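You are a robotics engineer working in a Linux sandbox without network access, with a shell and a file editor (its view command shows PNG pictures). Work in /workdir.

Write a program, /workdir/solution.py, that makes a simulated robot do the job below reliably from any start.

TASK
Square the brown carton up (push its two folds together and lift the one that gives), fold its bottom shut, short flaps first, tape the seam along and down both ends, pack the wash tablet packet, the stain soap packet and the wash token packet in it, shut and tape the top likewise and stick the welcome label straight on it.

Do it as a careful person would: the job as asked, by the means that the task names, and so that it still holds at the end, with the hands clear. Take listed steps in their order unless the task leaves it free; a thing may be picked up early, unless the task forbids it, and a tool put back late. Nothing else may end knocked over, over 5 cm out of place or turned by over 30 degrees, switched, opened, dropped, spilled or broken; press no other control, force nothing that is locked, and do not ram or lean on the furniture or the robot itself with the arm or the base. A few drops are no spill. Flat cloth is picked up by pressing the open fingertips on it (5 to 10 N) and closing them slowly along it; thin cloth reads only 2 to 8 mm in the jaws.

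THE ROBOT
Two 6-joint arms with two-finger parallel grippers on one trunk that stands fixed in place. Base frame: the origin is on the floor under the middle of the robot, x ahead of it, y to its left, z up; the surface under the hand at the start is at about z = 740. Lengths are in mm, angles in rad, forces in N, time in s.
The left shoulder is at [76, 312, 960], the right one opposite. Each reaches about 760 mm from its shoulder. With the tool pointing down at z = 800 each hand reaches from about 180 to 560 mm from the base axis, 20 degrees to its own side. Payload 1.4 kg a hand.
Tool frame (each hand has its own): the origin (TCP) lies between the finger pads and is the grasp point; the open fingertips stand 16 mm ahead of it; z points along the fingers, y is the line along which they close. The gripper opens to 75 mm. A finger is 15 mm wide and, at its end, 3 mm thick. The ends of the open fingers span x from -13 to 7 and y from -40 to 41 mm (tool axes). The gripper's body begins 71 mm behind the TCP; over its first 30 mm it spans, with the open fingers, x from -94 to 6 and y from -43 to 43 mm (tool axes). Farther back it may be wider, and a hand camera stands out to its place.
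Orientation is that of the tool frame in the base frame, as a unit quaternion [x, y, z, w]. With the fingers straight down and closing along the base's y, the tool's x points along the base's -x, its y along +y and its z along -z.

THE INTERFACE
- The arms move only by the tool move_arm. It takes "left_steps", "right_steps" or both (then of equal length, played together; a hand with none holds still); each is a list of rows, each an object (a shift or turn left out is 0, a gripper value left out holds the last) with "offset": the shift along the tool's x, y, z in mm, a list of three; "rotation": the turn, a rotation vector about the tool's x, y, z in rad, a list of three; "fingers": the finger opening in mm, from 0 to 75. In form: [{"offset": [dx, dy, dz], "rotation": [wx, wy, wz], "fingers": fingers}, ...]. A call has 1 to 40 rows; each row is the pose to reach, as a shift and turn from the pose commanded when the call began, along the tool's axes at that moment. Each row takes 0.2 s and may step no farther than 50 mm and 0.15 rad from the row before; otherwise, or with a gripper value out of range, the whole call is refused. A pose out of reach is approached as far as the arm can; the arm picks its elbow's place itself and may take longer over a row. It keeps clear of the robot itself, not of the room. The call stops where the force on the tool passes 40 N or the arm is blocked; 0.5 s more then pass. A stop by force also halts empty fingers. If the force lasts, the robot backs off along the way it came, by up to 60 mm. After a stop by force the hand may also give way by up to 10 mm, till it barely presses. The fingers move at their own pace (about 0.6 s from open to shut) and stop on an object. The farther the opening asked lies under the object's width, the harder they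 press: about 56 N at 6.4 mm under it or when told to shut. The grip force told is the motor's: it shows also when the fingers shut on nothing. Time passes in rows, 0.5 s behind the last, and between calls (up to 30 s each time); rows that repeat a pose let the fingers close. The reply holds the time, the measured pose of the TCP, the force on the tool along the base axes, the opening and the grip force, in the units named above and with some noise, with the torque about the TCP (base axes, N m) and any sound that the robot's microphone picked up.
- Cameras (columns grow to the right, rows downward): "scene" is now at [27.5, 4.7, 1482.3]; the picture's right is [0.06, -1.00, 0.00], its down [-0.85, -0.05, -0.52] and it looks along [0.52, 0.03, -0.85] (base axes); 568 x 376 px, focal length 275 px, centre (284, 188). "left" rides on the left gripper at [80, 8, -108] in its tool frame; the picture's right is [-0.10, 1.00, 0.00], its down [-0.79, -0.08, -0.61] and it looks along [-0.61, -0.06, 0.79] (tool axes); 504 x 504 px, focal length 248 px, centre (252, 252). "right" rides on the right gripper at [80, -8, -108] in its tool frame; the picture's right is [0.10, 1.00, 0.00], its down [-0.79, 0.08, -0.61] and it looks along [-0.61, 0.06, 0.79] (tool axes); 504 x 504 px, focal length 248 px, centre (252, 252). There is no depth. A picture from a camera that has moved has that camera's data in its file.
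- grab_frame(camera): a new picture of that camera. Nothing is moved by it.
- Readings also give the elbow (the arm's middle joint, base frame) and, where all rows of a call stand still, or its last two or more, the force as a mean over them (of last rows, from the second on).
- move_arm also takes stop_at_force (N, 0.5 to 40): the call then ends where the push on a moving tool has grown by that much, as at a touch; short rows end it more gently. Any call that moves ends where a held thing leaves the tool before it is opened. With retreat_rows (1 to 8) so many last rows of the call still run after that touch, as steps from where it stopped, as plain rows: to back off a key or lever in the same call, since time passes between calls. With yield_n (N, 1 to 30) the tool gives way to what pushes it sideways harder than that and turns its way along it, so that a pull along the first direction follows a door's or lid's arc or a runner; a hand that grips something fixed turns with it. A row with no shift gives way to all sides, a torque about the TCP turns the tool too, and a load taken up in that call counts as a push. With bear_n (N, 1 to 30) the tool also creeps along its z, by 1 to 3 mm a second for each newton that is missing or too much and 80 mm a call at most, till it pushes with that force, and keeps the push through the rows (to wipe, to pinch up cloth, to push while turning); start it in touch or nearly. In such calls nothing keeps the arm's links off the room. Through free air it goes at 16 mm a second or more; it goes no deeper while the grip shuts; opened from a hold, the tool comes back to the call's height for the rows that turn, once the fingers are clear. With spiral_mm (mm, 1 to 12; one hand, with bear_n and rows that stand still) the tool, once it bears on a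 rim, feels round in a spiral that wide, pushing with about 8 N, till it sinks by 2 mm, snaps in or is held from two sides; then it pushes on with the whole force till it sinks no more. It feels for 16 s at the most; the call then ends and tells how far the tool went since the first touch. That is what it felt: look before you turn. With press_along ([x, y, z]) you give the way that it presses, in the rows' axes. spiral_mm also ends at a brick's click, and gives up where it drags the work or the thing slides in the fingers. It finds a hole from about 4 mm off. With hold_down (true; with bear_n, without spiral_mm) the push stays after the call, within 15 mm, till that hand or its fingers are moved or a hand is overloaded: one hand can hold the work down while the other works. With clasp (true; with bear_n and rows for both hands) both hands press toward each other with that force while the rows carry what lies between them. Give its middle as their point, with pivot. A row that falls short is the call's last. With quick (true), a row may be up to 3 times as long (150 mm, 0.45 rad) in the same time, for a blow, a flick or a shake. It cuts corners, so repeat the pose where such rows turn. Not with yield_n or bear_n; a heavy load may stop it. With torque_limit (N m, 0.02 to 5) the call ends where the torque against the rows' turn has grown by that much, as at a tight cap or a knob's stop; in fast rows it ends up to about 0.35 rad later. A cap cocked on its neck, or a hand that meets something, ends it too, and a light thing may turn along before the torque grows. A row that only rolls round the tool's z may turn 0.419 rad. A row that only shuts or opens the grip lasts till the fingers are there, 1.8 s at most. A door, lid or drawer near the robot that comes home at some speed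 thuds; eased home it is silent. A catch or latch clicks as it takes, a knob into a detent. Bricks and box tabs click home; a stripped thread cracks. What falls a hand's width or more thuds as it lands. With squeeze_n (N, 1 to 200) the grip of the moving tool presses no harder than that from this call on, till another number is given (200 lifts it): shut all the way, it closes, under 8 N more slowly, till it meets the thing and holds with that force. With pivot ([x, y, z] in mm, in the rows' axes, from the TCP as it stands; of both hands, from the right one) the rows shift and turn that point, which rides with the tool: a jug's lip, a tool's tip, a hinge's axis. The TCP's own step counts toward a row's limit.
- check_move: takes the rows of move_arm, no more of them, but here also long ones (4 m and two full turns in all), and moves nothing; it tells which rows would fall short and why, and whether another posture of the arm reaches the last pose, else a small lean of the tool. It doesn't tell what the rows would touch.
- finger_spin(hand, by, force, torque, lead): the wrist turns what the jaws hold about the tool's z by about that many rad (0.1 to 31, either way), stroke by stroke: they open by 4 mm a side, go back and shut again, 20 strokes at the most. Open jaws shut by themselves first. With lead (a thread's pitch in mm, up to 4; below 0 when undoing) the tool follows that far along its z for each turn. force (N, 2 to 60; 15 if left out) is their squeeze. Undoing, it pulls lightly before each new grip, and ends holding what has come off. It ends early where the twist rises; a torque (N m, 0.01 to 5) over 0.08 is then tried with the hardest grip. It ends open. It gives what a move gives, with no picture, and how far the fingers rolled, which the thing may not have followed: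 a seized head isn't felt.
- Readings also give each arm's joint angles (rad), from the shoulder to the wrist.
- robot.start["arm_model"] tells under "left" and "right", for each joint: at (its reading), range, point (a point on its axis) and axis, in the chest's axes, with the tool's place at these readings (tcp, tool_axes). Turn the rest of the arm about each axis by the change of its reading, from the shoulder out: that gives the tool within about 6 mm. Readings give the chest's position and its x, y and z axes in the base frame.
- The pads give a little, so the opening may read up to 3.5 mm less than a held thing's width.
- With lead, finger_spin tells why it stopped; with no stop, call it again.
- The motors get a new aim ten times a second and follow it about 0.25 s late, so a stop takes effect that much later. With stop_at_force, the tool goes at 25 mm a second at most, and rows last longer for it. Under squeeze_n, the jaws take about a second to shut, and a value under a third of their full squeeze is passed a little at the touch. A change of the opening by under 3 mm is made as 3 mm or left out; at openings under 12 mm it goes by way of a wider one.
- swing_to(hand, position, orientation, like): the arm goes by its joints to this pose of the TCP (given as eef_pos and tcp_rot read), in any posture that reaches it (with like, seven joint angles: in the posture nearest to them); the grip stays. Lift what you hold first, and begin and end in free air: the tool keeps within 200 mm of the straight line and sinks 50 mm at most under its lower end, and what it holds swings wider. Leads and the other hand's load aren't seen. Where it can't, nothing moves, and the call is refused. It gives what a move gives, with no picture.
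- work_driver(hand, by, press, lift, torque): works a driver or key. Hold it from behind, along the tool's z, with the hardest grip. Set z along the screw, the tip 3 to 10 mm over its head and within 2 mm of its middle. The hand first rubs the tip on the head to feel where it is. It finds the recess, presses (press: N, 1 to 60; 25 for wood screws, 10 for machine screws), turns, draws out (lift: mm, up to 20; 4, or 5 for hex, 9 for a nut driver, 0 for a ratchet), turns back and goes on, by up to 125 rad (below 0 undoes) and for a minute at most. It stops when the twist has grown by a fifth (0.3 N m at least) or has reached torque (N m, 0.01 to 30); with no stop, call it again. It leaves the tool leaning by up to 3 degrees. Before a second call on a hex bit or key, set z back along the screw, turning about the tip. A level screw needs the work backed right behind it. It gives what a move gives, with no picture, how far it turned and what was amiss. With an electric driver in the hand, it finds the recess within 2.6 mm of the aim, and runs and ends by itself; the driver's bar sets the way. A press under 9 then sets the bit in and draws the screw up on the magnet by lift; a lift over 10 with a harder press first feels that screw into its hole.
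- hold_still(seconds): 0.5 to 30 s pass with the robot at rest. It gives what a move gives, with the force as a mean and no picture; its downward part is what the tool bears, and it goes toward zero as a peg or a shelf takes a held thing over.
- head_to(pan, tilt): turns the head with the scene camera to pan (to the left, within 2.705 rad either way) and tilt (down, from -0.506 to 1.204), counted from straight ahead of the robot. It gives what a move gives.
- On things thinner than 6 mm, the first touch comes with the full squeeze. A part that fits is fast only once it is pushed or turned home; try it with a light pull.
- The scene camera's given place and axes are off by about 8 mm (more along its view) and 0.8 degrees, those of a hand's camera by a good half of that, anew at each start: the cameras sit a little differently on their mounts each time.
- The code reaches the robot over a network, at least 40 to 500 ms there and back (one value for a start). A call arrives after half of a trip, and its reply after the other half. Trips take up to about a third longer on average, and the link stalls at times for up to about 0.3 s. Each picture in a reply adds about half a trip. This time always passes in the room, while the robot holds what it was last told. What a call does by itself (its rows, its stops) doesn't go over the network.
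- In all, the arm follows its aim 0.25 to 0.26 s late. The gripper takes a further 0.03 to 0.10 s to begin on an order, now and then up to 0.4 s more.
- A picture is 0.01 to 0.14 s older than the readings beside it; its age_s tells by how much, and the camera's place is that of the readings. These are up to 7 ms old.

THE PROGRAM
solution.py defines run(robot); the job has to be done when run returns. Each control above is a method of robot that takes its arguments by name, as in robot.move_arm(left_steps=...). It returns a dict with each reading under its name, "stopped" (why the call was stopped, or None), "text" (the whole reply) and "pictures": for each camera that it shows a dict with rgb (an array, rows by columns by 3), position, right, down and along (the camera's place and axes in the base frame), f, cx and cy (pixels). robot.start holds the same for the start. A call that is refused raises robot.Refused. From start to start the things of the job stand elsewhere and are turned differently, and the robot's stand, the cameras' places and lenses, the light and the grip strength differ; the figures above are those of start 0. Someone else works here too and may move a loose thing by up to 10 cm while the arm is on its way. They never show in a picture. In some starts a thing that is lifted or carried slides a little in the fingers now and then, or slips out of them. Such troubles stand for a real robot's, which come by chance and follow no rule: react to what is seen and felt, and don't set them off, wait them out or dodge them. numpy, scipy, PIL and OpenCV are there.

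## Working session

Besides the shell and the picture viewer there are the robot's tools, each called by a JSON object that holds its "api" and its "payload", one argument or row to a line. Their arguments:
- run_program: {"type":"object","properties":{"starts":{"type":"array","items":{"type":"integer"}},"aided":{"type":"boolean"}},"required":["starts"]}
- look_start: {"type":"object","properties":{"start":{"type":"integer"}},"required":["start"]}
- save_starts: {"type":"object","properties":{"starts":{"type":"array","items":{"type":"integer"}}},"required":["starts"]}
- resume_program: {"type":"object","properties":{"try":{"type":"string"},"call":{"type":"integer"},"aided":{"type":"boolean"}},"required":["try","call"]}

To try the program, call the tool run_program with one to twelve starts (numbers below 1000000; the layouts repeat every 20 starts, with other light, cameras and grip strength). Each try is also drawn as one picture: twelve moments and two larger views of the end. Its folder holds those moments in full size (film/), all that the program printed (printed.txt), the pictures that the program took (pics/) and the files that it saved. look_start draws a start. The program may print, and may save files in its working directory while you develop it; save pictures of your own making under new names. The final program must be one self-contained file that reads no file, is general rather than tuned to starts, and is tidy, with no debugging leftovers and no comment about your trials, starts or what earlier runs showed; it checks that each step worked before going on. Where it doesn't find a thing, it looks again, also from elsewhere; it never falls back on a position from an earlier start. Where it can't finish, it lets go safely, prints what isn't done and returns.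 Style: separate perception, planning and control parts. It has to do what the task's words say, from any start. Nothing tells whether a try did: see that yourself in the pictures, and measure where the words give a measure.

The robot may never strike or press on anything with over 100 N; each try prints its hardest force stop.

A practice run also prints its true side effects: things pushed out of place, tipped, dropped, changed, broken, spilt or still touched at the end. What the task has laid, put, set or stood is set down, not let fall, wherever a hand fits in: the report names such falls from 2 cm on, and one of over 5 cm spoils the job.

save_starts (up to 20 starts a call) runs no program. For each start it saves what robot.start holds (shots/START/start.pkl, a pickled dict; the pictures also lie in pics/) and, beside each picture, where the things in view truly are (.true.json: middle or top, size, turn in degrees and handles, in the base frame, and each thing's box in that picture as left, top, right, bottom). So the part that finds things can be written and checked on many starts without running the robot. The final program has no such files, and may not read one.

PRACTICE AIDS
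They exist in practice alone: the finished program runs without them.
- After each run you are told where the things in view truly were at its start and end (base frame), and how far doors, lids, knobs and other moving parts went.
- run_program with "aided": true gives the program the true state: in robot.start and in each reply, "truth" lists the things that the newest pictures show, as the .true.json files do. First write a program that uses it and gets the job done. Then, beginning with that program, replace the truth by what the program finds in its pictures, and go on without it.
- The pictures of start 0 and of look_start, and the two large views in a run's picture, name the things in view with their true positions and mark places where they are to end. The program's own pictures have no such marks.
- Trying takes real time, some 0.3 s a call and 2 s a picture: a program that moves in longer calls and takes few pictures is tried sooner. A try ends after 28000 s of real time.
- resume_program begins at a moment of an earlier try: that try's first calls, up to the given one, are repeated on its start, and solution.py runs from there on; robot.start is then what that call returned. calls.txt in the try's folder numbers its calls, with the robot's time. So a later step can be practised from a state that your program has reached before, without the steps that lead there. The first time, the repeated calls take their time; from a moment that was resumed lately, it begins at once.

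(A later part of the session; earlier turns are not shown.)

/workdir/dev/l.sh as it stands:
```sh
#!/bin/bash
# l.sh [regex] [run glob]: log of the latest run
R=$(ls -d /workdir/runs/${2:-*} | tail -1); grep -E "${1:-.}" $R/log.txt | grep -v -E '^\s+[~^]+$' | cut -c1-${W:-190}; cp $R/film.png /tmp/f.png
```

```bash
cd /workdir/dev; for s in 31 36 45; do echo "--- $s"; W=170 ./l.sh "." 107_start$s | sed -n '/==== STEP stick/,$p' | head -60; done; cat ../src/c_things.py | sed -n 1,145p | grep -n -i -A8 "LABEL\|FEEDER"
```

```text
--- 31
==== STEP stick the label on #761
STEP shift_shut 
STEP clasp 
   #763 t1267 l [471 202 860] lag [-1  0  2] F [-3 -1  0] w 75.1 m0.44
   #764 t1272 r [405 -17 857] lag [ 3 -2  0] F [-1  0  2] w 0.0 m0.41
SEE #767 carton 1.58 [439  92 161] [87 86 91 86 83] err [-7.9  0.9 -0.3] z792 W87 BB=90 BT=90 FT=90 LT=91 RT=90
   #768 t1275 l [473 191 815] lag [1 1 3] F [1 0 2] w 75.1 m0.45
   #768 t1275 r [405  -9 812] lag [-1 -3  0] F [-1 -1  2] w 0.0 m0.24
      box [447  91 -18] z792 tilt0 up0 W87 BB=90 BT=90 FT=90 LT=91 RT=90
   #769 t1276 l [471 190 811] lag [0 0 1] F [-4 -1  1] w 75.1 m0.46
   #769 t1276 r [406  -6 812] lag [-1 -2  0] F [0 0 0] w 0.0 m0.24
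   #770 t1277 l [466 169 808] lag [ 2  4 -4] F [ 4  2 -2] w 75.1 m0.49
   #770 t1277 r [414  16 815] lag [ 0 -2  2] F [ 0 -1  2] w 0.0 m0.27
      box [446  89 -19] z792 tilt0 up0 W87 BB=90 BT=90 FT=90 LT=91 RT=90
   #771 t1280 l [466 166 813] lag [ 22  31 -15] F [ 4 10 -1] w 75.1 m0.50
   #771 t1280 r [415  18 816] lag [ -7 -15 -20] F [ -4 -10   0] w 0.0 m0.26
      box [447  90 -18] z792 tilt0 up0 W87 BB=90 BT=90 FT=90 LT=91 RT=90
   #772 t1282 l [462 101 822] lag [ 15  31 -19] F [ 3 10 -1] w 75.1 m0.38
   #772 t1282 r [453 -56 816] lag [  9 -18 -12] F [-3 -8 -1] w 0.0 m0.29
      box [463  19  -2] z792 tilt0 up0 W87 BB=90 BT=90 FT=90 LT=91 RT=90
   #773 t1284 l [462 100 821] lag [ 16  31 -14] F [ 1 10  1] w 75.1 m0.38
   #773 t1284 r [453 -56 815] lag [  9 -19  -7] F [-2 -9  1] w 0.0 m0.29
   #774 t1287 l [459 125 813] lag [ 0 -1  0] F [-1 -1 -1] w 75.1 m0.46
   #774 t1287 r [450 -82 808] lag [-1  0 -4] F [-1  1 -2] w 0.0 m0.25
   #775 t1288 l [458 135 852] lag [-1 -1 -5] F [ 0 -1  0] w 75.1 m0.49
   #775 t1288 r [449 -92 853] lag [-1  0 -5] F [ 0  0 -1] w 0.0 m0.24
SEE #778 carton 1.47 [453  18 175] [86 85 91 87 83] err [-9.6 -1.8 -3. ] z792 W87 BB=90 BT=90 FT=90 LT=91 RT=90
CK shift_shut 779
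STEP shift_shut 
STEP clasp 
   #780 t1294 l [463 131 857] lag [0 0 0] F [-5 -2  1] w 0.0 m0.14
   #781 t1296 r [445 -95 859] lag [0 1 2] F [ 3 -1 -1] w 0.0 m0.28
SEE #784 carton 1.67 [454  20 179] [87 88 90 86 87] err [-9.   0.5  0.4] z792 W87 BB=90 BT=90 FT=90 LT=91 RT=90
   #785 t1299 l [457 125 809] lag [ 1  1 -3] F [ 1  1 -1] w 0.0 m0.15
   #785 t1299 r [454 -86 812] lag [ 2 -2  0] F [-3  1  2] w 0.0 m0.28
      box [463  19  -2] z792 tilt0 up0 W87 BB=90 BT=90 FT=90 LT=91
   #786 t1300 l [456 124 812] lag [ 1  1 -4] F [ 3  2 -2] w 0.0 m0.15
   #786 t1300 r [452 -83 812] lag [ 2 -1  0] F [-1  0  0] w 0.0 m0.27
   #787 t1301 l [456 101 810] lag [ 1  3 -3] F [ 1  0 -2] w 0.0 m0.15
   #787 t1301 r [455 -60 814] lag [ 2 -2  2] F [ 1 -1  0] w 0.0 m0.29
      box [463  19  -1] z792 tilt0 up0 W87 BB=90 BT=90 FT=90 LT=91
   #788 t1303 l [455  97 811] lag [  8  18 -10] F [ 4 10 -4] w 0.0 m0.14
   #788 t1303 r [453 -57 814] lag [  8 -17  -7] F [ 1 -8  0] w 0.0 m0.29
      box [462  19  -1] z792 tilt0 up0 W87 BB=90 BT=90 FT=90 LT=91
   #789 t1305 l [455  67 810] lag [  4  18 -15] F [ 0  8 -3] w 0.0 m0.30
   #789 t1305 r [474 -86 817] lag [  8 -21 -14] F [ 5 -9 -3] w 0.0 m0.25
      box [473 -11   6] z793 tilt0 up0 W87 BB=90 BT=90 FT=90 LT=91
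   #790 t1306 l [455  67 810] lag [  5  18 -10] F [-3  9 -1] w 0.0 m0.30
   #790 t1306 r [474 -86 815] lag [  8 -21 -10] F [-2 -7  0] w 0.0 m0.24
   #791 t1308 l [448  91 809] lag [ 0 -1 -4] F [ 2 -1 -4] w 0.0 m0.24
   #791 t1308 r [ 480 -113  814] lag [0 0 1] F [-6  2  3] w 0.0 m0.16
      box [473 -11   7] z792 tilt0 up0 W87 BB=90 BT=90 FT=90 LT=91
   #792 t1310 l [449 101 854] lag [ 2 -1 -3] F [ 0  0 -1] w 0.0 m0.22
   #792 t1310 r [ 491 -123  852] lag [10  1 -5] F [ 3  1 -1] w 0.0 m0.07
SEE #795 carton 1.65 [ 465  -16 -174] [87 87 91 84 88] err [-7.9 -5.  -0.8] z792 W87 BB=90 BT=90 FT=90 LT=91
CK shift_shut 796
STEP shift_shut 
STEP clasp 
   #797 t1315 l [454  98 854] lag [ 0  1 -3] F [0 0 1] w 0.0 m0.26
   #798 t1319 r [ 480 -131  859] lag [ 3 -1  2] F [1 0 1] w 75.1 m0.41
--- 36
==== STEP stick the label on #745
STEP shift_shut 
STEP clasp 
   #747 t1308 l [433 204 860] lag [-2 -1  3] F [2 1 0] w 74.7 m0.32
   #748 t1313 r [358 -10 858] lag [0 0 1] F [1 0 2] w 0.0 m0.45
SEE #751 carton 1.60 [397  94 160] [86 86 94 88 92] err [-6.  -2.2  0. ] z792 W87 BB=90 BT=90 FT=90 LT=95 RT=93
   #752 t1316 l [432 192 816] lag [-1  0  4] F [0 0 0] w 74.7 m0.49
   #752 t1316 r [361  -4 812] lag [ 0 -1  0] F [-2 -1  2] w 0.0 m0.25
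      box [403  96 -20] z792 tilt0 up0 W87 BB=90 BT=90 FT=90 LT=95 RT=93
   #753 t1317 l [433 191 811] lag [ 0 -1  2] F [ 4  1 -1] w 74.7 m0.48
   #753 t1317 r [362  -3 812] lag [1 0 0] F [-1 -1  2] w 0.0 m0.25
   #754 t1318 l [427 173 810] lag [ 3  5 -2] F [3 2 0] w 74.7 m0.52
   #754 t1318 r [370  20 814] lag [ 1 -1  2] F [-2 -4  3] w 0.0 m0.28
   #755 t1321 l [426 170 813] lag [ 23  34 -17] F [4 8 0] w 74.7 m0.52
   #755 t1321 r [371  21 816] lag [-11 -16 -27] F [ -4 -11   0] w 0.0 m0.27
   #756 t1324 l [396 169 818] lag [  4  32 -22] F [ 2 10  0] w 74.7 m0.41
   #756 t1324 r [406  10 816] lag [ 11 -19 -16] F [ 2 -8 -3] w 0.0 m0.37
      box [406  89   4] z792 tilt0 up0 W87 BB=90 BT=90 FT=90 LT=95 RT=93
   #757 t1325 l [396 169 816] lag [  4  32 -18] F [ 0 11  0] w 74.7 m0.41
   #757 t1325 r [406  10 815] lag [ 11 -19 -11] F [ -1 -10   1] w 0.0 m0.36
   #758 t1328 l [390 193 811] lag [ 0  0 -1] F [-1  0  0] w 74.7 m0.49
   #758 t1328 r [406 -13 810] lag [ 1  1 -2] F [ 0  0 -1] w 0.0 m0.32
   #759 t1329 l [388 202 852] lag [-1  0 -5] F [ 0 -1  0] w 74.7 m0.52
   #759 t1329 r [406 -23 854] lag [ 0  1 -4] F [-1  1 -3] w 0.0 m0.30
SEE #762 carton 1.61 [ 404   90 -176] [85 89 94 83 91] err [-2.2  0.3  0. ] z792 W87 BB=90 BT=90 FT=90 LT=95 RT=93
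CK shift_shut 763
STEP shift_shut 
STEP clasp 
   #764 t1338 l [396 202 859] lag [ 0 -2  2] F [1 2 0] w 0.0 m0.20
   #765 t1341 r [413 -24 856] lag [ 1  1 -1] F [ 1 -2  2] w 0.0 m0.36
SEE #768 carton 1.52 [ 400   88 -169] [89 89 94 83 91] err [-6.6 -1.1  7.2] z792 W87 BB=90 BT=90 FT=90 LT=95 RT=93
   #769 t1345 l [376 199 855] lag [-2 -1 -3] F [ 2  2 -1] w 0.0 m0.17
      box [406  89   4] z792 tilt0 up0 W87 BB=90 BT=90 FT=90 LT=95
   #770 t1346 r [421 -23 858] lag [-1  1  0] F [-3  0  2] w 0.0 m0.27
SEE #773 carton 1.43 [ 406   79 -176] [87 90 94 86 91] err [ -0.4 -10.2  -0.1] z792 W87 BB=90 BT=90 FT=90 LT=95
   #774 t1349 l [397 192 859] lag [-1  0  2] F [-2 -2  0] w 0.0 m0.18
   #775 t1350 r [414 -32 856] lag [ 1  2 -1] F [2 0 0] w 0.0 m0.33
SEE #778 carton 1.57 [ 402   86 -171] [89 90 94 86 91] err [-4.1 -3.4  5.4] z792 W87 BB=90 BT=90 FT=90 LT=95
   #779 t1354 l [382 198 855] lag [-1  0 -2] F [ 2  2 -1] w 0.0 m0.17
   #780 t1354 r [421 -25 858] lag [0 2 0] F [-1 -1  2] w 0.0 m0.30
SEE #783 carton 1.53 [ 398   87 -169] [87 90 94 90 91] err [-7.8 -2.   6.6] z792 W87 BB=90 BT=90 FT=90 LT=95
   #784 t1358 l [380 190 814] lag [0 0 1] F [0 1 1] w 0.0 m0.16
   #784 t1358 r [418 -15 813] lag [1 0 1] F [ 0 -1  1] w 0.0 m0.30
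   #785 t1359 l [384 165 811] lag [-1  1 -1] F [ 0  3 -1] w 0.0 m0.15
   #785 t1359 r [415   9 814] lag [ 2 -2  2] F [-2 -3  2] w 0.0 m0.25
      box [407  88   4] z792 tilt0 up0 W87 BB=90 BT=90 FT=90 LT=95
   #786 t1362 l [383 164 812] lag [  4  12 -11] F [-2  8 -2] w 0.0 m0.15
   #786 t1362 r [415  11 816] lag [ 23 -20 -10] F [ -1 -10   1] w 0.0 m0.22
      box [408  88   4] z792 tilt0 up0 W87 BB=90 BT=90 FT=90 LT=95
   #787 t1363 l [372 166 812] lag [  2   9 -13] F [-2  8 -3] w 0.0 m0.20
   #787 t1363 r [419  16 816] lag [ 28 -20 -13] F [ 1 -9 -2] w 0.0 m0.27
      box [404  92  10] z793 tilt0 up0 W87 BB=90 BT=90 FT=90 LT=95
   #788 t1364 l [372 165 811] lag [ 2  9 -8] F [-4  8 -1] w 0.0 m0.20
   #788 t1364 r [419  16 816] lag [ 28 -20  -8] F [  2 -10   2] w 0.0 m0.27
      box [405  92  10] z792 tilt0 up0 W87 BB=90 BT=90 FT=90 LT=95
   #789 t1367 l [364 189 810] lag [-1 -2 -2] F [-2 -2  2] w 0.0 m0.16
   #789 t1367 r [423  -8 808] lag [-1  1 -4] F [0 1 0] w 0.0 m0.20
      box [406  92  11] z792 tilt0 up0 W87 BB=90 BT=90 FT=90 LT=95
   #790 t1368 l [361 199 853] lag [-1 -2 -4] F [-1 -2  0] w 0.0 m0.16
   #790 t1368 r [427 -16 855] lag [ 1  2 -2] F [ 1  2 -2] w 0.0 m0.18
--- 45
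==== STEP stick the label on #766
STEP shift_shut 
STEP clasp 
   #768 t1271 l [447 183 858] lag [-2 -1  1] F [-4  0  1] w 75.0 m0.54
   #769 t1276 r [370 -33 859] lag [-1 -2  2] F [0 0 2] w 0.0 m0.44
SEE #772 carton 1.53 [408  73 158] [86 92 94 84 94] err [ 3.1  4.3 -1.4] z792 W87 BB=90 BT=90 FT=90 LT=93 RT=92
   #773 t1279 l [449 170 815] lag [2 1 3] F [-1  1  1] w 75.0 m0.55
   #773 t1279 r [368 -25 813] lag [-1 -1  1] F [-1  0  1] w 0.0 m0.22
      box [405  69 -20] z792 tilt0 up0 W87 BB=90 BT=90 FT=90 LT=93 RT=92
   #774 t1280 l [446 169 812] lag [1 0 2] F [-2  0 -1] w 75.0 m0.55
   #774 t1280 r [370 -24 811] lag [-1 -2  0] F [0 0 1] w 0.0 m0.19
   #775 t1281 l [440 150 810] lag [ 3  5 -3] F [ 2  2 -1] w 75.0 m0.59
   #775 t1281 r [380  -2 814] lag [ 0 -2  2] F [-1 -1  0] w 0.0 m0.23
      box [405  68 -21] z792 tilt0 up0 W87 BB=90 BT=90 FT=90 LT=93 RT=92
   #776 t1284 l [439 147 815] lag [ 23  28 -14] F [2 8 0] w 75.0 m0.59
   #776 t1284 r [380   0 814] lag [-10 -15 -24] F [ -4 -11   2] w 0.0 m0.22
      box [405  69 -21] z792 tilt0 up0 W87 BB=90 BT=90 FT=90 LT=93 RT=92
   #777 t1287 l [407 153 821] lag [ 10  26 -17] F [ 0 11 -1] w 75.0 m0.37
   #777 t1287 r [414  -6 815] lag [ 11 -19 -14] F [-1 -9 -2] w 0.0 m0.28
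      box [407  68   4] z792 tilt0 up0 W87 BB=90 BT=90 FT=90 LT=93 RT=92
   #778 t1288 l [408 153 817] lag [ 10  26 -15] F [-1 12  1] w 75.0 m0.37
   #778 t1288 r [414  -6 814] lag [ 11 -19  -9] F [ -1 -12   1] w 0.0 m0.27
   #779 t1291 l [401 176 812] lag [-2  0  0] F [-1  0  0] w 75.0 m0.47
   #779 t1291 r [413 -30 807] lag [-1  1 -6] F [ 0  1 -1] w 0.0 m0.23
   #780 t1292 l [399 186 854] lag [-2 -1 -3] F [ 2  0 -1] w 75.0 m0.51
   #780 t1292 r [414 -40 852] lag [-1  1 -5] F [-1 -1 -1] w 0.0 m0.21
SEE #783 carton 1.52 [ 413   73 -178] [87 92 94 84 94] err [ 5.5  5.1 -1.4] z792 W87 BB=90 BT=90 FT=90 LT=93 RT=92
CK shift_shut 784
STEP shift_shut 
STEP clasp 
   #785 t1298 l [407 186 857] lag [-1 -1  0] F [-4 -3  2] w 0.0 m0.21
      box [407  68   4] z792 tilt0 up0 W87 BT=90 FT=90 LT=93 RT=92
   #786 t1300 r [418 -40 860] lag [0 1 2] F [-2  0  1] w 0.0 m0.30
SEE #789 carton 1.72 [ 413   74 -177] [86 90 94 81 94] err [ 5.5  5.8 -0.4] z792 W87 BT=90 FT=90 LT=93 RT=92
   #790 t1303 l [408 179 813] lag [1 1 1] F [0 1 1] w 0.0 m0.19
   #790 t1303 r [418 -31 813] lag [-1 -1  0] F [-1  0  2] w 0.0 m0.31
      box [407  68   4] z792 tilt0 up0 W87 BT=90 FT=90 LT=93
   #791 t1304 l [408 153 810] lag [-1  1 -2] F [ 2  3 -3] w 0.0 m0.17
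   #791 t1304 r [417  -6 814] lag [ 0 -2  1] F [-2 -2  1] w 0.0 m0.36
      box [407  69   4] z792 tilt0 up0 W87 BT=90 FT=90 LT=93
   #792 t1306 l [407 151 811] lag [  4  13 -11] F [ 0 11 -2] w 0.0 m0.16
   #792 t1306 r [417  -4 814] lag [  9 -18  -8] F [ -3 -11   1] w 0.0 m0.36
      box [408  69   4] z792 tilt0 up0 W87 BT=90 FT=90 LT=93
   #793 t1308 l [383 148 817] lag [-2  8 -6] F [-3  6 -1] w 0.0 m0.34
   #793 t1308 r [439   4 814] lag [ 18 -22 -18] F [ 5 -6 -4] w 0.0 m0.19
      box [408  72  23] z796 tilt2 up2 W87 BT=90 FT=90 LT=93
   #794 t1309 l [381 148 811] lag [-4  8 -6] F [-4  7 -1] w 0.0 m0.33
   #794 t1309 r [442   5 816] lag [ 21 -21 -10] F [ 6 -7 -1] w 0.0 m0.18
      box [407  71  23] z793 tilt0 up0 W87 BT=90 FT=90 LT=93
   #795 t1312 l [371 170 810] lag [ 0 -1 -2] F [ 1 -1 -1] w 0.0 m0.26
   #795 t1312 r [451 -20 813] lag [0 0 1] F [0 0 0] w 0.0 m0.14
      box [407  71  23] z792 tilt0 up0 W87 BT=90 FT=90 LT=93
   #796 t1314 l [367 180 855] lag [ 0  0 -2] F [ 2 -2 -3] w 0.0 m0.24
   #796 t1314 r [453 -30 848] lag [-2  0 -9] F [-2  0  0] w 0.0 m0.08
SEE #799 carton 1.63 [ 413   72 -158] [87 88 95 83 94] err [ 6.8  1.8 -0.3] z792 W87 BT=90 FT=90 LT=93
CK shift_shut 800
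STEP shift_shut 
STEP clasp 
   #801 t1318 l [370 177 855] lag [ 0  0 -2] F [ 1  1 -2] w 0.0 m0.18
   #802 t1322 r [459 -35 855] lag [ 2 -2 -2] F [ 6  1 -2] w 75.0 m0.45
119:# The label's frame has y along its length, toward the back of the feeder over whose front it hangs.
120:LABEL = Thing("label", TABLE + 75, ["white"], [Block(np.eye(4), (76, 114, 0.6))])
121:LABEL.bulk = LABEL.parts + [Block(shift(0, 26, -38), (120, 118, 75))]
122:FEEDER = Thing("label feeder", LABEL.level, [], LABEL.parts + [Block(shift(0, 30, -38), (118, 108, 73))])
123:PEELED = Thing("peeled label", TABLE + ON_BOTTOM + LONG_HINGE + 2, ["white"], LABEL.parts)
124-
125-
126-class Gun(Thing):
127-    """The tape gun. Its frame lies at the middle of its outline: x toward the head, y toward the side of the roll."""
128-    weight, squeeze, width, opening, red_parts = 4.7, 200.0, 22.0, 60.0, 2
129-    handle_top = [(x, -16, 15) for x in range(-140, -45, 8)]
130-
131-    def __init__(self):
```

```bash
cd /workdir/dev; for s in 31 36 45; do echo "--- $s"; W=170 ./l.sh "." 107_start$s | sed -n '/STEP peel_label/,$p' | grep -v "box \[" | head -45; done
```

```text
--- 31
STEP peel_label 
   #814 t1340 r [ 299 -326  841] lag [ 1  1 -4] F [ 2 -2  0] w 33.5 m0.23
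SEE #816 label 2.00 [ 366 -321  -83] err [-9.6 -1.8  0.5]
   #817 t1341 r [ 300 -329  841] lag [ 0  0 -4] F [-2  3 -1] w 33.5 m0.24
   #819 t1342 r [ 301 -327  842] lag [ 0 -1 -3] F [0 0 0] w 33.5 m0.25
   #820 t1343 r [ 302 -329  843] lag [-1 -1 -2] F [-1  1  0] w 33.5 m0.26
   #821 t1345 r [ 327 -327  804] lag [-1 -1 -1] F [-1  0  2] w 33.5 m0.22
   #823 t1346 r [ 328 -322  803] lag [-1 -1 -1] F [ 2 -1  0] w 33.5 m0.22
   #824 t1347 r [ 328 -324  804] lag [-1 -1 -1] F [-1  1  1] w 33.5 m0.23
   #825 t1348 r [ 329 -322  813] lag [0 1 7] F [-12  -4  13] w 8.8 m0.23
   #826 t1354 r [ 329 -322  813] lag [1 1 8] F [-12  -3  13] w 8.6 m0.23
   #827 t1355 r [ 331 -324  808] lag [ 3 -1  3] F [ 0 -1  2] w 33.7 m0.23
RAISE the fingers have caught the feeder peel_label:2728 < stick_label:2705 < step:3050 < attempt:2808 < run:3055 < <module>:74 < _run_code:88 < _run_module_as_main:203
PRINT Trouble (stick the label on): the fingers have caught the feeder.
STEP recover
   #828 t1356 r [ 332 -324  808] lag [0 0 0] F [ 0 -1  2] w 33.7 m0.22
   #829 t1358 r [ 316 -326  844] lag [-1  0 -4] F [ 1  0 -1] w 33.7 m0.27
   #830 t1360 l [ 300  298 1011] lag [ 3 -2 -3] F [ 2  0 -1] w 0.0 m0.26
   #831 t1364 r [ 305 -305 1003] lag [-2 -1 -2] F [ 2 -1  0] w 33.7 m0.29
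SEE #834 carton 1.85 [ 472  -36 -165] [88 85 91 84 88] err [-9.8  1.7  0.2] z792 W87 BT=90 FB=90 FT=90 LT=91
STEP peel_label 
   #836 t1373 r [ 302 -329  845] lag [2 0 0] F [ 2 -2  0] w 33.7 m0.25
SEE #838 label 1.94 [ 367 -320  -83] err [-11.9  -0.9   0.6]
   #839 t1374 r [ 297 -330  844] lag [ 2 -1 -1] F [1 0 0] w 33.7 m0.24
   #841 t1375 r [ 296 -328  842] lag [ 1 -2 -1] F [-1  0  0] w 33.7 m0.23
   #842 t1376 r [ 295 -328  841] lag [ 0  0 -2] F [-1  2  0] w 33.7 m0.24
   #843 t1377 r [ 295 -328  840] lag [-1  1 -4] F [ 0  0 -1] w 33.7 m0.24
   #844 t1379 r [ 321 -328  804] lag [-1 -2 -1] F [0 0 2] w 33.7 m0.21
   #846 t1380 r [ 323 -323  803] lag [ 0 -1 -1] F [-1  0  0] w 33.7 m0.21
   #847 t1381 r [ 321 -324  803] lag [-2  0 -2] F [-1  1 -1] w 33.7 m0.21
   #848 t1381 r [ 322 -324  803] lag [-3  1 -3] F [ 0  1 -1] w 33.7 m0.21
   #849 t1382 r [ 325 -324  810] lag [1 1 4] F [-9 -2 10] w 8.6 m0.22
   #850 t1388 r [ 325 -324  811] lag [1 1 4] F [-9 -2 11] w 8.3 m0.22
   #851 t1389 r [ 329 -326  810] lag [ 4 -1  4] F [-1  0  2] w 34.2 m0.22
RAISE the fingers have caught the feeder peel_label:2728 < stick_label:2705 < step:3050 < attempt:2808 < run:3055 < <module>:74 < _run_code:88 < _run_module_as_main:203
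PRINT Trouble (stick the label on): the fingers have caught the feeder.
STEP recover
   #852 t1390 r [ 329 -328  810] lag [ 1 -2 -1] F [0 0 1] w 34.2 m0.22
   #853 t1392 r [ 312 -328  846] lag [-2  0 -4] F [0 1 0] w 34.2 m0.26
   #854 t1396 r [ 306 -305 1002] lag [-1 -1 -2] F [ 0  0 -2] w 34.2 m0.29
SEE #857 carton 1.87 [ 472  -36 -165] [88 87 91 84 88] err [-10.    1.6   0.2] z792 W87 BT=90 FT=90 LT=91
STEP peel_label 
   #859 t1404 r [ 301 -330  845] lag [ 0 -3  0] F [ 2 -2  1] w 34.2 m0.26
SEE #861 label 1.95 [ 367 -320  -83] err [-11.5  -1.2   0.6]
   #862 t1406 r [ 290 -331  843] lag [ 1 -2 -2] F [ 1 -1  0] w 34.2 m0.23
--- 36
STEP peel_label 
   #795 t1375 r [ 372 -301  848] lag [1 1 4] F [1 0 2] w 34.1 m0.36
SEE #797 label 1.89 [ 442 -313  -97] err [-9.6 -7.  -0. ]
   #798 t1377 r [ 374 -305  846] lag [1 0 3] F [2 1 0] w 34.1 m0.36
   #800 t1378 r [ 374 -304  837] lag [-3 -1 -1] F [1 1 0] w 34.1 m0.36
   #801 t1379 r [ 377 -303  839] lag [-2 -1 -1] F [-2  0  0] w 34.1 m0.37
   #802 t1381 r [ 403 -307  804] lag [-2  0 -1] F [0 0 0] w 34.1 m0.40
   #804 t1382 r [ 409 -306  806] lag [ 0  1 -1] F [ 0  0 -1] w 34.1 m0.43
   #805 t1383 r [ 407 -306  805] lag [ 2  1 -1] F [1 0 0] w 34.1 m0.42
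   #806 t1384 r [ 403 -308  805] lag [ 0  1 -1] F [ 1  1 -2] w 34.1 m0.41
   #807 t1386 r [ 407 -308  815] lag [4 0 9] F [-10   2   8] w 6.2 m0.40
   #808 t1391 r [ 407 -309  816] lag [ 4  0 10] F [-8  2 10] w 5.9 m0.40
   #809 t1392 r [ 407 -308  810] lag [4 0 4] F [-2  0  1] w 34.1 m0.40
RAISE the fingers have caught the feeder peel_label:2728 < stick_label:2705 < step:3050 < attempt:2808 < run:3055 < <module>:74 < _run_code:88 < _run_module_as_main:203
PRINT Trouble (stick the label on): the fingers have caught the feeder.
STEP recover
   #810 t1393 r [ 407 -308  810] lag [0 0 0] F [-1 -1  0] w 34.1 m0.40
   #811 t1395 r [ 390 -305  847] lag [ 0  1 -1] F [ 1 -1 -2] w 34.1 m0.40
   #812 t1397 l [ 303  297 1016] lag [ 2 -2 -2] F [0 0 0] w 0.0 m0.23
   #813 t1400 r [ 301 -302 1008] lag [ 1  3 -3] F [3 0 1] w 34.1 m0.25
SEE #816 carton 1.74 [ 399   91 -168] [89 89 94 89 91] err [-6.2 -1.2  1.3] z792 W87 BT=90 FB=90 FT=90 LT=95
STEP peel_label 
   #818 t1407 r [ 374 -304  845] lag [1 0 1] F [1 0 1] w 34.1 m0.36
SEE #820 label 1.74 [ 446 -312  -97] err [-9.3 -5.   0.3]
   #821 t1409 r [ 371 -302  842] lag [ 1  1 -1] F [ 0 -1  0] w 34.1 m0.35
   #823 t1410 r [ 371 -302  841] lag [ 0  1 -1] F [ 0 -1  1] w 34.1 m0.35
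   #824 t1411 r [ 373 -301  842] lag [2 1 1] F [0 0 1] w 34.1 m0.35
   #825 t1412 r [ 369 -303  838] lag [ 0  0 -1] F [ 1  0 -2] w 34.1 m0.33
   #826 t1414 r [ 397 -305  805] lag [-2  0  0] F [2 1 0] w 34.1 m0.38
   #828 t1415 r [ 401 -306  806] lag [-1  1  0] F [-1  0  2] w 34.1 m0.40
   #829 t1416 r [ 401 -306  807] lag [1 1 1] F [0 0 1] w 34.1 m0.40
   #830 t1417 r [ 399 -308  805] lag [1 0 1] F [0 1 0] w 34.1 m0.38
   #831 t1419 r [ 402 -308  816] lag [ 4  0 12] F [-5  2  5] w 4.3 m0.38
   HALT stopped in row 1 (right hand): the held thing left the tool; the commanded pose is now the measured one gap 90
   #832 t1420 r [ 401 -308  812] lag [3 0 8] F [-10   4  12] w 5.0 m0.39
   #833 t1421 r [ 405 -308  817] lag [ 7 -1 13] F [-12   2  13] w 2.8 m0.38
   #834 t1422 r [ 401 -307  806] lag [3 0 2] F [-1  1  0] w 33.8 m0.38
RAISE the fingers have caught the feeder peel_label:2728 < stick_label:2705 < step:3050 < attempt:2808 < run:3055 < <module>:74 < _run_code:88 < _run_module_as_main:203
PRINT Trouble (stick the label on): the fingers have caught the feeder.
STEP recover
   #835 t1423 r [ 401 -307  803] lag [ 0  1 -3] F [1 0 3] w 33.8 m0.38
   #836 t1424 r [ 384 -305  839] lag [-1  0 -5] F [ 0 -1 -1] w 33.8 m0.38
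   #837 t1427 r [ 302 -308 1005] lag [ 2 -3 -6] F [ 0 -1 -1] w 33.8 m0.23
SEE #840 carton 1.78 [ 399   91 -169] [88 88 94 88 91] err [-6.5 -1.   0.9] z792 W87 BT=90 FT=90 LT=95
STEP peel_label 
--- 45
STEP peel_label 
   #818 t1344 r [ 378 -282  845] lag [4 1 2] F [0 1 2] w 34.2 m0.33
SEE #820 label 2.00 [ 444 -280  -90] err [3.6 4.8 0. ]
   #821 t1345 r [ 376 -280  843] lag [2 0 0] F [ 2 -1  0] w 34.2 m0.32
   #823 t1346 r [ 376 -282  842] lag [1 1 0] F [0 0 1] w 34.2 m0.32
   #824 t1347 r [ 376 -281  841] lag [1 0 0] F [0 0 0] w 34.2 m0.32
   #825 t1349 r [ 403 -279  806] lag [-2  0 -1] F [0 0 0] w 34.2 m0.38
   #827 t1350 r [ 409 -282  810] lag [1 0 2] F [2 1 0] w 34.2 m0.38
   #828 t1351 r [ 405 -279  806] lag [1 0 2] F [1 0 1] w 34.2 m0.38
   #829 t1353 r [ 413 -278  825] lag [ 9  1 20] F [ 0 -1 -1] w 5.3 m0.37
   HALT stopped in row 1 (right hand): the held thing left the tool; the commanded pose is now the measured one gap 90
   #830 t1354 r [ 412 -279  817] lag [ 8  1 13] F [-10  -1  12] w 7.3 m0.38
   #831 t1360 r [ 412 -279  817] lag [ 8  1 13] F [-8 -2 10] w 7.3 m0.38
   #832 t1361 r [ 404 -279  801] lag [ 0  0 -3] F [-1  0  0] w 34.2 m0.38
RAISE the fingers have caught the feeder peel_label:2728 < stick_label:2705 < step:3050 < attempt:2808 < run:3055 < <module>:74 < _run_code:88 < _run_module_as_main:203
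PRINT Trouble (stick the label on): the fingers have caught the feeder.
STEP recover
   #833 t1362 r [ 405 -281  801] lag [ 0 -1  0] F [1 0 0] w 34.2 m0.38
   #834 t1364 r [ 387 -279  834] lag [-2  0 -7] F [ 1  0 -2] w 34.2 m0.37
   #835 t1366 l [ 308  299 1014] lag [-1 -4 -2] F [-1 -2 -3] w 0.0 m0.24
   #836 t1370 r [ 293 -300 1007] lag [ 0  0 -5] F [ 0  1 -2] w 34.2 m0.17
SEE #839 carton 1.83 [ 408   83 -149] [88 84 95 82 94] err [4.7 7.4 0.5] z792 W87 BT=90 FB=90 FT=90 LT=93 RT=92
STEP shift_shut 
STEP clasp 
   #841 t1376 l [352 180 858] lag [ 1 -1  1] F [1 2 3] w 0.0 m0.28
   #842 t1379 r [463 -16 852] lag [-4 -1 -5] F [-6 -2  0] w 74.5 m0.35
SEE #845 carton 1.72 [ 407   81 -150] [88 82 96 84 94] err [ 3.8  5.1 -0. ] z792 W87 BT=90 FB=90 FT=90 LT=93 RT=92
   #846 t1382 l [355 170 813] lag [ 0 -1  0] F [-1  0  2] w 0.0 m0.31
   #846 t1382 r [459 -11 809] lag [-1 -2 -3] F [1 1 0] w 74.5 m0.40
   #847 t1384 l [356 171 810] lag [ 0 -1 -2] F [ 0 -1 -3] w 0.0 m0.30
   #847 t1384 r [458  -9 807] lag [-2 -1 -8] F [ 0  0 -1] w 74.5 m0.41
   #848 t1385 l [357 170 813] lag [ 1 -2 -2] F [-1  1  2] w 0.0 m0.30
   #848 t1385 r [458 -10 810] lag [ -3  -2 -10] F [ 5  2 -1] w 74.5 m0.42
   #849 t1386 l [368 149 812] lag [0 1 0] F [-1  4  3] w 0.0 m0.37
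   #849 t1386 r [449   7 806] lag [ 2 -6 -6] F [ 1 -2  0] w 74.5 m0.43
   #850 t1389 l [368 148 812] lag [-10   5 -10] F [-4  8  0] w 0.0 m0.37
   #850 t1389 r [448  10 808] lag [ 31 -35 -23] F [ 4 -9  0] w 74.5 m0.43
   #851 t1391 l [392 100 816] lag [ -7  13 -14] F [-5 11  0] w 0.0 m0.41
   #851 t1391 r [450 -49 812] lag [ 25 -33 -25] F [ 5 -9 -1] w 74.5 m0.54
   #852 t1392 l [393  99 813] lag [ -7  12 -12] F [-3 11 -3] w 0.0 m0.40
   #852 t1392 r [451 -49 811] lag [ 26 -33 -20] F [ 4 -9  0] w 74.5 m0.54
   #853 t1395 l [381 119 811] lag [ 1 -1 -2] F [ 0 -1 -1] w 0.0 m0.34
   #853 t1395 r [457 -72 806] lag [-2  0 -6] F [-1 -1  1] w 74.5 m0.53
   #854 t1397 l [377 129 856] lag [ 0 -1 -1] F [ 0 -2 -3] w 0.0 m0.31
   #854 t1397 r [459 -82 844] lag [ -4  -1 -13] F [ 0  0 -2] w 74.5 m0.50
```

```bash
cd /workdir/dev; cat pv.py base.py | head -90; cat ../src/f_finders.py | sed -n 1,213p
```

```text
import cv2,glob,sys,os,numpy as np
def picat(run,call):
    d='/workdir/runs/'+run
    F=sorted(glob.glob(d+'/pics/*.png'),key=lambda s:int(os.path.basename(s).split('_')[0]))
    calls=[int(l.split()[0]) for l in open(d+'/calls.txt') if 'grab_frame' in l]; calls=calls[-len(F):]
    return dict(zip(calls,F[-len(calls):]))[call]
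if __name__=='__main__':
    I=[]
    for a in sys.argv[1:]:
        r,c=a.split(':'); I.append(cv2.imread(picat(r,int(c))))
    h=max(i.shape[0] for i in I); w=max(i.shape[1] for i in I); I=[np.pad(i,((0,h-i.shape[0]),(0,w-i.shape[1]),(0,0))) for i in I]
    n=min(3,len(I)) if len(I)!=4 else 2; I+=[I[0]*0]*(-len(I)%n)
    cv2.imwrite('/tmp/a.png',np.vstack([np.hstack(I[i:i+n]) for i in range(0,len(I),n)]))
import glob,sys,pickle
exec(''.join(open(f).read() for f in sorted(glob.glob('/workdir/src/[a-y]_*.py')))+open('/workdir/dev/dbg.py').read()); DRY[0]=True
def draw(view,blocks,behind=(),k=1,col=(0,255,0),im=None):
    if im is None: im=cv2.resize(view.raw[...,::-1],None,fx=k,fy=k,interpolation=cv2.INTER_CUBIC)
    o=Outline(view,view.pose,blocks,behind,2,spacing=4)
    for p,f in zip(o.pixels,o.free): cv2.circle(im,tuple(((p+.5)*k-.5).round().astype(int).tolist()),1 if k>1.5 else 0,col if f else (255,0,255),-1)
    return im
def mont(I,cols,f='/tmp/a.png'):
    h=max(i.shape[0] for i in I); w=max(i.shape[1] for i in I); I=[np.pad(i,((0,h-i.shape[0]),(0,w-i.shape[1]),(0,0))) for i in I]; I+=[I[0]*0]*(-len(I)%cols)
    cv2.imwrite(f,np.vstack([np.hstack(I[i:i+cols]) for i in range(0,len(I),cols)]))
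def survey_data(st):
    d=pickle.load(open(sorted(glob.glob(f'/workdir/runs/*_start{st}/data.pkl'))[-1],'rb')); arms=[Arm('left'),Arm('right')]
    for a in arms: a.camera=d['mount'][a.name]
    d['truth']={**tdict(__import__('lay').truth(st).values()),**d['truth']}
    return d,arms
def views_of(d,arms,cam=np.eye(4)):
    V={'scene':[],'left':[],'right':[]}
    for s in d['shots']:
        for a in arms: a.q=s['q'][a.name]
        a=[a for a in arms if a.name==s['cam']]
        V[s['cam']].append(View(s['pic'],a[0].pose()@a[0].camera if a else told_pose(s['pic'])@cam,np.concatenate([a.hiding() for a in arms])))
    return V
def true_blocks(t):
    T,W,_=carton_from_truth(t)
    return carton_blocks(T,W*DEG)+[Block(true_pose(v),v['size'],n) for n,v in t.items() if 'packet' in n]
import json
def pic(f):
    d=json.load(open(f.replace('.png','.json'))); d=d.get('camera',d) if isinstance(d.get('camera'),dict) else d
    return dict(d,rgb=cv2.imread(f)[...,::-1])
def view_of(job,f):
    c=job.control; p=pic(f); n=f.split('_')[-1][:-4]
    if n=='scene': return View(p,c.scene_camera,np.concatenate([a.hiding() for a in c.arms]))
    a=getattr(c,n); a.q=c.nominal[a].joints(told_pose(p)@inv(c.nominal[a].camera))
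    return View(p,a.pose()@a.camera,np.concatenate([a.hiding() for a in c.arms]))
def ck_views(f):
    """job and the last views (scene, hands) taken with the arms as they stand at a checkpoint"""
    job=load_job(f,None)[0]; d=os.path.dirname(f); n=int(f.rsplit('_',1)[1][:-4]); c=job.control
    F=sorted(glob.glob(d+'/pics/*.png'),key=lambda s:int(os.path.basename(s).split('_')[0]))
    calls=[int(l.split()[0]) for l in open(d+'/calls.txt') if 'grab_frame' in l]; calls=calls[-len(F):]
    F=[p for p,k in zip(F[-len(calls):],calls) if k<=n]; i=max(k for k,p in enumerate(F) if 'scene' in p)
    V=[view_of(job,p) for p in F[i:][::-1]][::-1]
    return job,V
# ======================================================================================================================
# Perception: finding the things
# ======================================================================================================================

COLOURS = {     # least and greatest brightness, redness and yellowness
    "table": ((1.8, 0.42, -0.2), (2.7, 1.2, 0.14)), "card": ((2.2, -0.02, 0.15), (3.25, 0.25, 0.44)),
    "tape": ((2.2, 0.2, 0.47), (3.15, 0.75, 1.1)), "red": ((2.72, 0.55, -0.2), (3.2, 1.4, 0.2)),
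    "white": ((3.05, -0.14, -0.14), (4, 0.09, 0.11)), "blue": ((1.8, -1.3, -1.4), (3.2, -0.28, -0.42)),
    "green": ((1.8, -1.5, 0.2), (3.2, -0.42, 1.1)), "yellow": ((2.3, -0.12, 0.72), (3.3, 0.17, 1.8)),
    "blue in the carton": ((1.6, -1.3, -1.4), (3.2, 0, -0.25)), "green in the carton": ((1.6, -1.5, 0.1), (3.2, -0.3, 1.4)),
    "yellow in the carton": ((1.9, -0.1, 0.85), (3.3, 0.5, 2.2))}


def coloured(view, colours):
    return np.any([cv2.inRange(view.tones, *COLOURS[c]) for c in colours], 0) & ~view.hidden


def patches(mask, bridge=1):
    """The pixels of each connected patch of a mask, largest first; gaps of some pixels are bridged."""
    labels, _ = ndimage.label(cv2.dilate(np.uint8(mask), np.ones((bridge, bridge))))
    labels *= mask
    sizes = np.bincount(labels.ravel())[1:]
    return [np.argwhere(labels == k + 1)[:, ::-1] for k in np.argsort(-sizes)[:12] if sizes[k] >= 12]


def filled(view, pixels, mask=None):
    """Mask of the convex hull of some pixels, drawn into a given mask or a new one."""
    mask = np.zeros(view.size[::-1], np.uint8) if mask is None else mask
    return cv2.fillConvexPoly(mask, cv2.convexHull(np.int32(8 * np.clip(pixels, -3000, 3000))), 1, shift=3)


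def silhouette(view, blocks):
    mask = np.zeros(view.size[::-1], np.uint8)
    for block in blocks:
        if (carry(inv(view.pose), block.corners())[:, 2] > 0).all():
            filled(view, view.project(block.corners()), mask)
    return mask > 0


def open_to_view(view, blocks):
    return ~view.hidden & ~silhouette(view, list(blocks) + ROBOT_BLOCKS[:1])


def find_table(view):
    """Corners of the part of the table top that the view shows."""
    found = patches(ndimage.binary_opening(coloured(view, ["table"]), iterations=2), 3)
    if not found or len(found[0]) < 4000:
        raise Trouble("the table is not in sight")
    pixels = np.concatenate([patch for patch in found if len(patch) > 1000])        # the things may cut it in two
    return cv2.convexHull(np.float32(view.on_level(pixels, TABLE)[:, :2]))[:, 0]


def inside(table, points):
    """How far points lie within the table's rim."""
    rim = ConvexHull(table).equations
    return -(np.asarray(points)[..., :2] @ rim[:, :2].T + rim[:, 2]).max(-1)


def overlaid(view, thing, patch, known, yaw, level):
    """Share of overlap and pose of a thing that is shifted, at one yaw, until its silhouette covers a patch best."""
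    def middle(mask):
        moments = cv2.moments(np.uint8(mask))
        return np.array([moments["m10"], moments["m01"]]) / max(moments["m00"], 1)

    def drawn():
        return silhouette(view, thing.outline(pose)) & known

    centre = middle(patch)
    spot = view.on_level(centre, level)
    pose = flat_pose(*spot[:2], thing.level, yaw)
    for _ in range(2):
        mask = drawn()
        pose = shift(spot - view.on_level(middle(mask) if mask.any() else centre, level)) @ pose
    x, y, w, h = cv2.boundingRect(np.uint8(patch))
    reach, window = 2 + max(w, h) // 6, np.s_[max(0, y - h // 2):y + h + h // 2, max(0, x - w // 2):x + w + w // 2]
    shifts = np.moveaxis(np.mgrid[-reach:reach + 1, -reach:reach + 1][::-1], 0, -1)
    common = cv2.matchTemplate(np.pad(np.float32(patch[window]), reach), np.float32(drawn()[window]), cv2.TM_CCORR)
    best = np.unravel_index(np.argmax(common - 0.5 * np.sum(shifts ** 2, -1)), common.shape)
    pose = shift(view.on_level(centre + shifts[best], level) - spot) @ pose
    mask = drawn()
    return (mask & patch).sum() / (mask | patch).sum(), pose


def rough_poses(view, thing, table, behind=()):
    """Poses at which a thing's silhouette covers a patch of its colours, each with the share of overlap; best first."""
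    corners = np.concatenate([b.corners() for b in thing.parts])
    top = thing.level + corners[:, 2].max()
    space = np.array([(x, y, z) for x, y in table for z in (TABLE, top)])
    mask = coloured(view, thing.colours)
    if np.all(carry(inv(view.pose), space)[:, 2] > 0):
        mask &= filled(view, view.project(space)) > 0
    known = open_to_view(view, behind)
    scale = view.f / (view.pose[2, 3] - top + 100)
    if isinstance(thing, Packet):
        near = ndimage.distance_transform_edt(~mask) < 8 * scale + 1
        for pixels in patches(coloured(view, ["white"])):
            if len(pixels) < 5000 * scale ** 2 and near[pixels[:, 1], pixels[:, 0]].mean() > 0.1:
                mask[pixels[:, 1], pixels[:, 0]] = True
    found = []
    for pixels in patches(mask & known, 2 + int(scale * (20 if thing is GUN else 6 if isinstance(thing, Packet) else 0)))[:4]:
        patch = filled(view, pixels) > 0
        if len(thing.parts) > 1:
            patch[:] = False
            patch[pixels[:, 1], pixels[:, 0]] = True
        patch &= known
        tried = [overlaid(view, thing, patch, known, yaw, (thing.level + top) / 2) for yaw in np.arange(0, thing.period - 1e-3, 7.5 * DEG)]
        scores = np.array([score for score, _ in tried])
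        found += [tried[k] for k in np.flatnonzero((scores >= np.roll(scores, 1)) & (scores > np.roll(scores, -1)))]
    return sorted([f for f in found if inside(table, place(f[1])) > -30], key=lambda f: -f[0])


def slid(pose, x):
    """A pose shifted over the table by x[0], x[1] and turned about the vertical through it by x[2]."""
    return moved_to(turn(EZ, x[2]) @ pose, place(pose) + [x[0], x[1], 0])


def refine(views, thing, pose, behind=()):
    """Fit a thing's outline to the views, from a pose nearby. Returns a mark up to 2, the pose and the change of shape."""
    cameras = [view.pose for view in views]
    x, _, share = fit_outline(views, lambda x: (thing.outline(slid(pose, x), x[3:]), cameras), np.r_[8, 8, 0.12, thing.doubt],
                              None, behind, tries=150)
    right, seen = 0, 1
    for view in views:
        blocks = thing.outline(slid(pose, x), x[3:])
        drawn = silhouette(view, blocks) & open_to_view(view, [*behind, *blocks[:thing.red_parts]])
        right, seen = right + np.sum(drawn & ~coloured(view, ["table"])), seen + drawn.sum()
    return share + right / seen, slid(pose, x), x[3:]


def sighted(view, thing, pose):
    """A thing's pose as a hand's camera sees it from close by, or None. Its height is left free to take up the hand's own error."""
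    def moved(x):
        return shift(0, 0, x[3]) @ slid(pose, x)

    x, _, share = fit_outline([view], lambda x: (thing.outline(moved(x)), [view.pose]), [8, 8, 0.1, 6], tries=200)
    return moved(x) if share > 0.8 else None


def seen_grip(views, thing, hand, grip):
    """The grip on a thing that may have slid or turned between the pads, from the scene camera's view and the hand's own."""
    def fit(tilt):
        def slipped(x):
            return grip @ shift(x[:3]) @ turn(EY, tilt + x[3])

        def model(x):
            return thing.outline(hand @ inv(slipped(x))), [shift(x[4:]) @ views[0].pose, views[1].pose]

        x, _, share = fit_outline(views, model, [7, 1, 2, 0.1, 3, 3, 3], tries=150)
        return share - abs(tilt) / 8, slipped(x)

    mark, seen = max(map(fit, np.array([0, -6, 6, -14, 14, -23, 23, -32, 32]) * DEG), key=lambda found: found[0])
    return seen if mark > 0.58 else grip


def find(views, thing, table, behind=(), last=None):
    """Pose, change of shape and mark of a thing, which is sought by its colours and where it was last; None if not seen."""
    guesses = []
    if last is not None:
        spots = carry(last, thing.balls()[:, :3])
        views = sorted(views, key=lambda view: -view.shows(spots, behind).mean().round(1))
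        guesses.append(last)
    rough = rough_poses(views[0], thing, table, behind)
    for overlap, pose in rough[:4]:
        if last is not None:
            pose = pose @ turn(EZ, wrap(yaw_of(pose) - yaw_of(last), thing.period) - yaw_of(pose) + yaw_of(last))
        elif isinstance(thing, Carton) and thing.flat():
            pose = bottom_first(views[0], pose)
        elif thing is LABEL and pose[0, 1] < 0:
            pose = pose @ turn(EZ, np.pi)
        if overlap > max(0.3, rough[0][0] - 0.12) and not any(np.less(gap_between(pose, g), (12, 0.15)).all() for g in guesses):
            guesses.append(pose)
    fits = [refine(views, thing, pose, behind) for pose in guesses]
    if thing is GUN:        # its round roll fits at any yaw, so a new pose has to show the handle
        fits = [fit for fit, pose in zip(fits, guesses)
                if pose is last or colour_share(views, carry(fit[1], GUN.handle_top), ["red"], behind) > 0.5]
    mark, pose, change = max(fits, key=lambda fit: fit[0] + 0.1 * (last is not None and fit is fits[0]), default=(0, 0, 0))
    return (pose, change, mark) if mark > 1.35 else None


def bottom_first(view, flat):
    """The flat carton's pose with x toward the fold that gives: its top layer is slit a short wall's width from the other."""
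    def slit_darkness(pose):
        points = carry(pose, [((SHORT - LONG) / 2 + dx, y, 9) for dx in range(-14, 15, 2) for y in (-110, -90, -70, 70, 90, 110)])
        tones = tone(view.sample(view.rgb, view.project(points)))[:, 0].reshape(-1, 6)
        return (np.median(tones, 0) - tones.min(0)) @ view.shows(points, ROBOT_BLOCKS).reshape(-1, 6).all(0)
    return max((flat, flat @ turn(EZ, np.pi)), key=slit_darkness)


def level_frame(scene_view, hand_views, poses):
    """Settle heights and slopes, which rays alone leave open, by the things that lie on the table.

    Returns a correction of all poses, a further one of the scene camera, and the things' poses.
    """
    things, middle = list(poses), shift(450, 0, TABLE)

    def unpack(x):
        common = middle @ twist(np.r_[0, 0, x[:3], 0]) @ inv(middle)
        return common, twist(x[3:9]), {t: slid(poses[t], d) for t, d in zip(things, x[9:].reshape(-1, 3))}

    def model(x, count):
        common, camera, placed = unpack(x)
        cameras = [common @ v.pose for v in hand_views] + [common @ scene_view.pose @ camera]
        return [b for t in things for b in t.outline(placed[t])], cameras[:count]

    def together(y):
        return np.r_[y[:3], np.zeros(6), np.tile([y[3], y[4], 0], len(things))]

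    rough, _, _ = fit_outline(hand_views, lambda y: model(together(y), len(hand_views)), [8, 0.015, 0.015, 5, 5], rounds=2, tries=100)
    spread = np.r_[8, 0.015, 0.015, 5, 5, 8, 0.01, 0.01, 0.01, np.tile([8, 8, 0.1], len(things))]
    x, _, _ = fit_outline(hand_views + [scene_view], lambda x: model(x, None), spread, together(rough), rounds=4, tries=30)
    return unpack(x)
```

```bash
cd /workdir/dev; python3 pv.py 107_start31:822 107_start31:845 107_start36:803 107_start45:826
```

```text
(no output)
```

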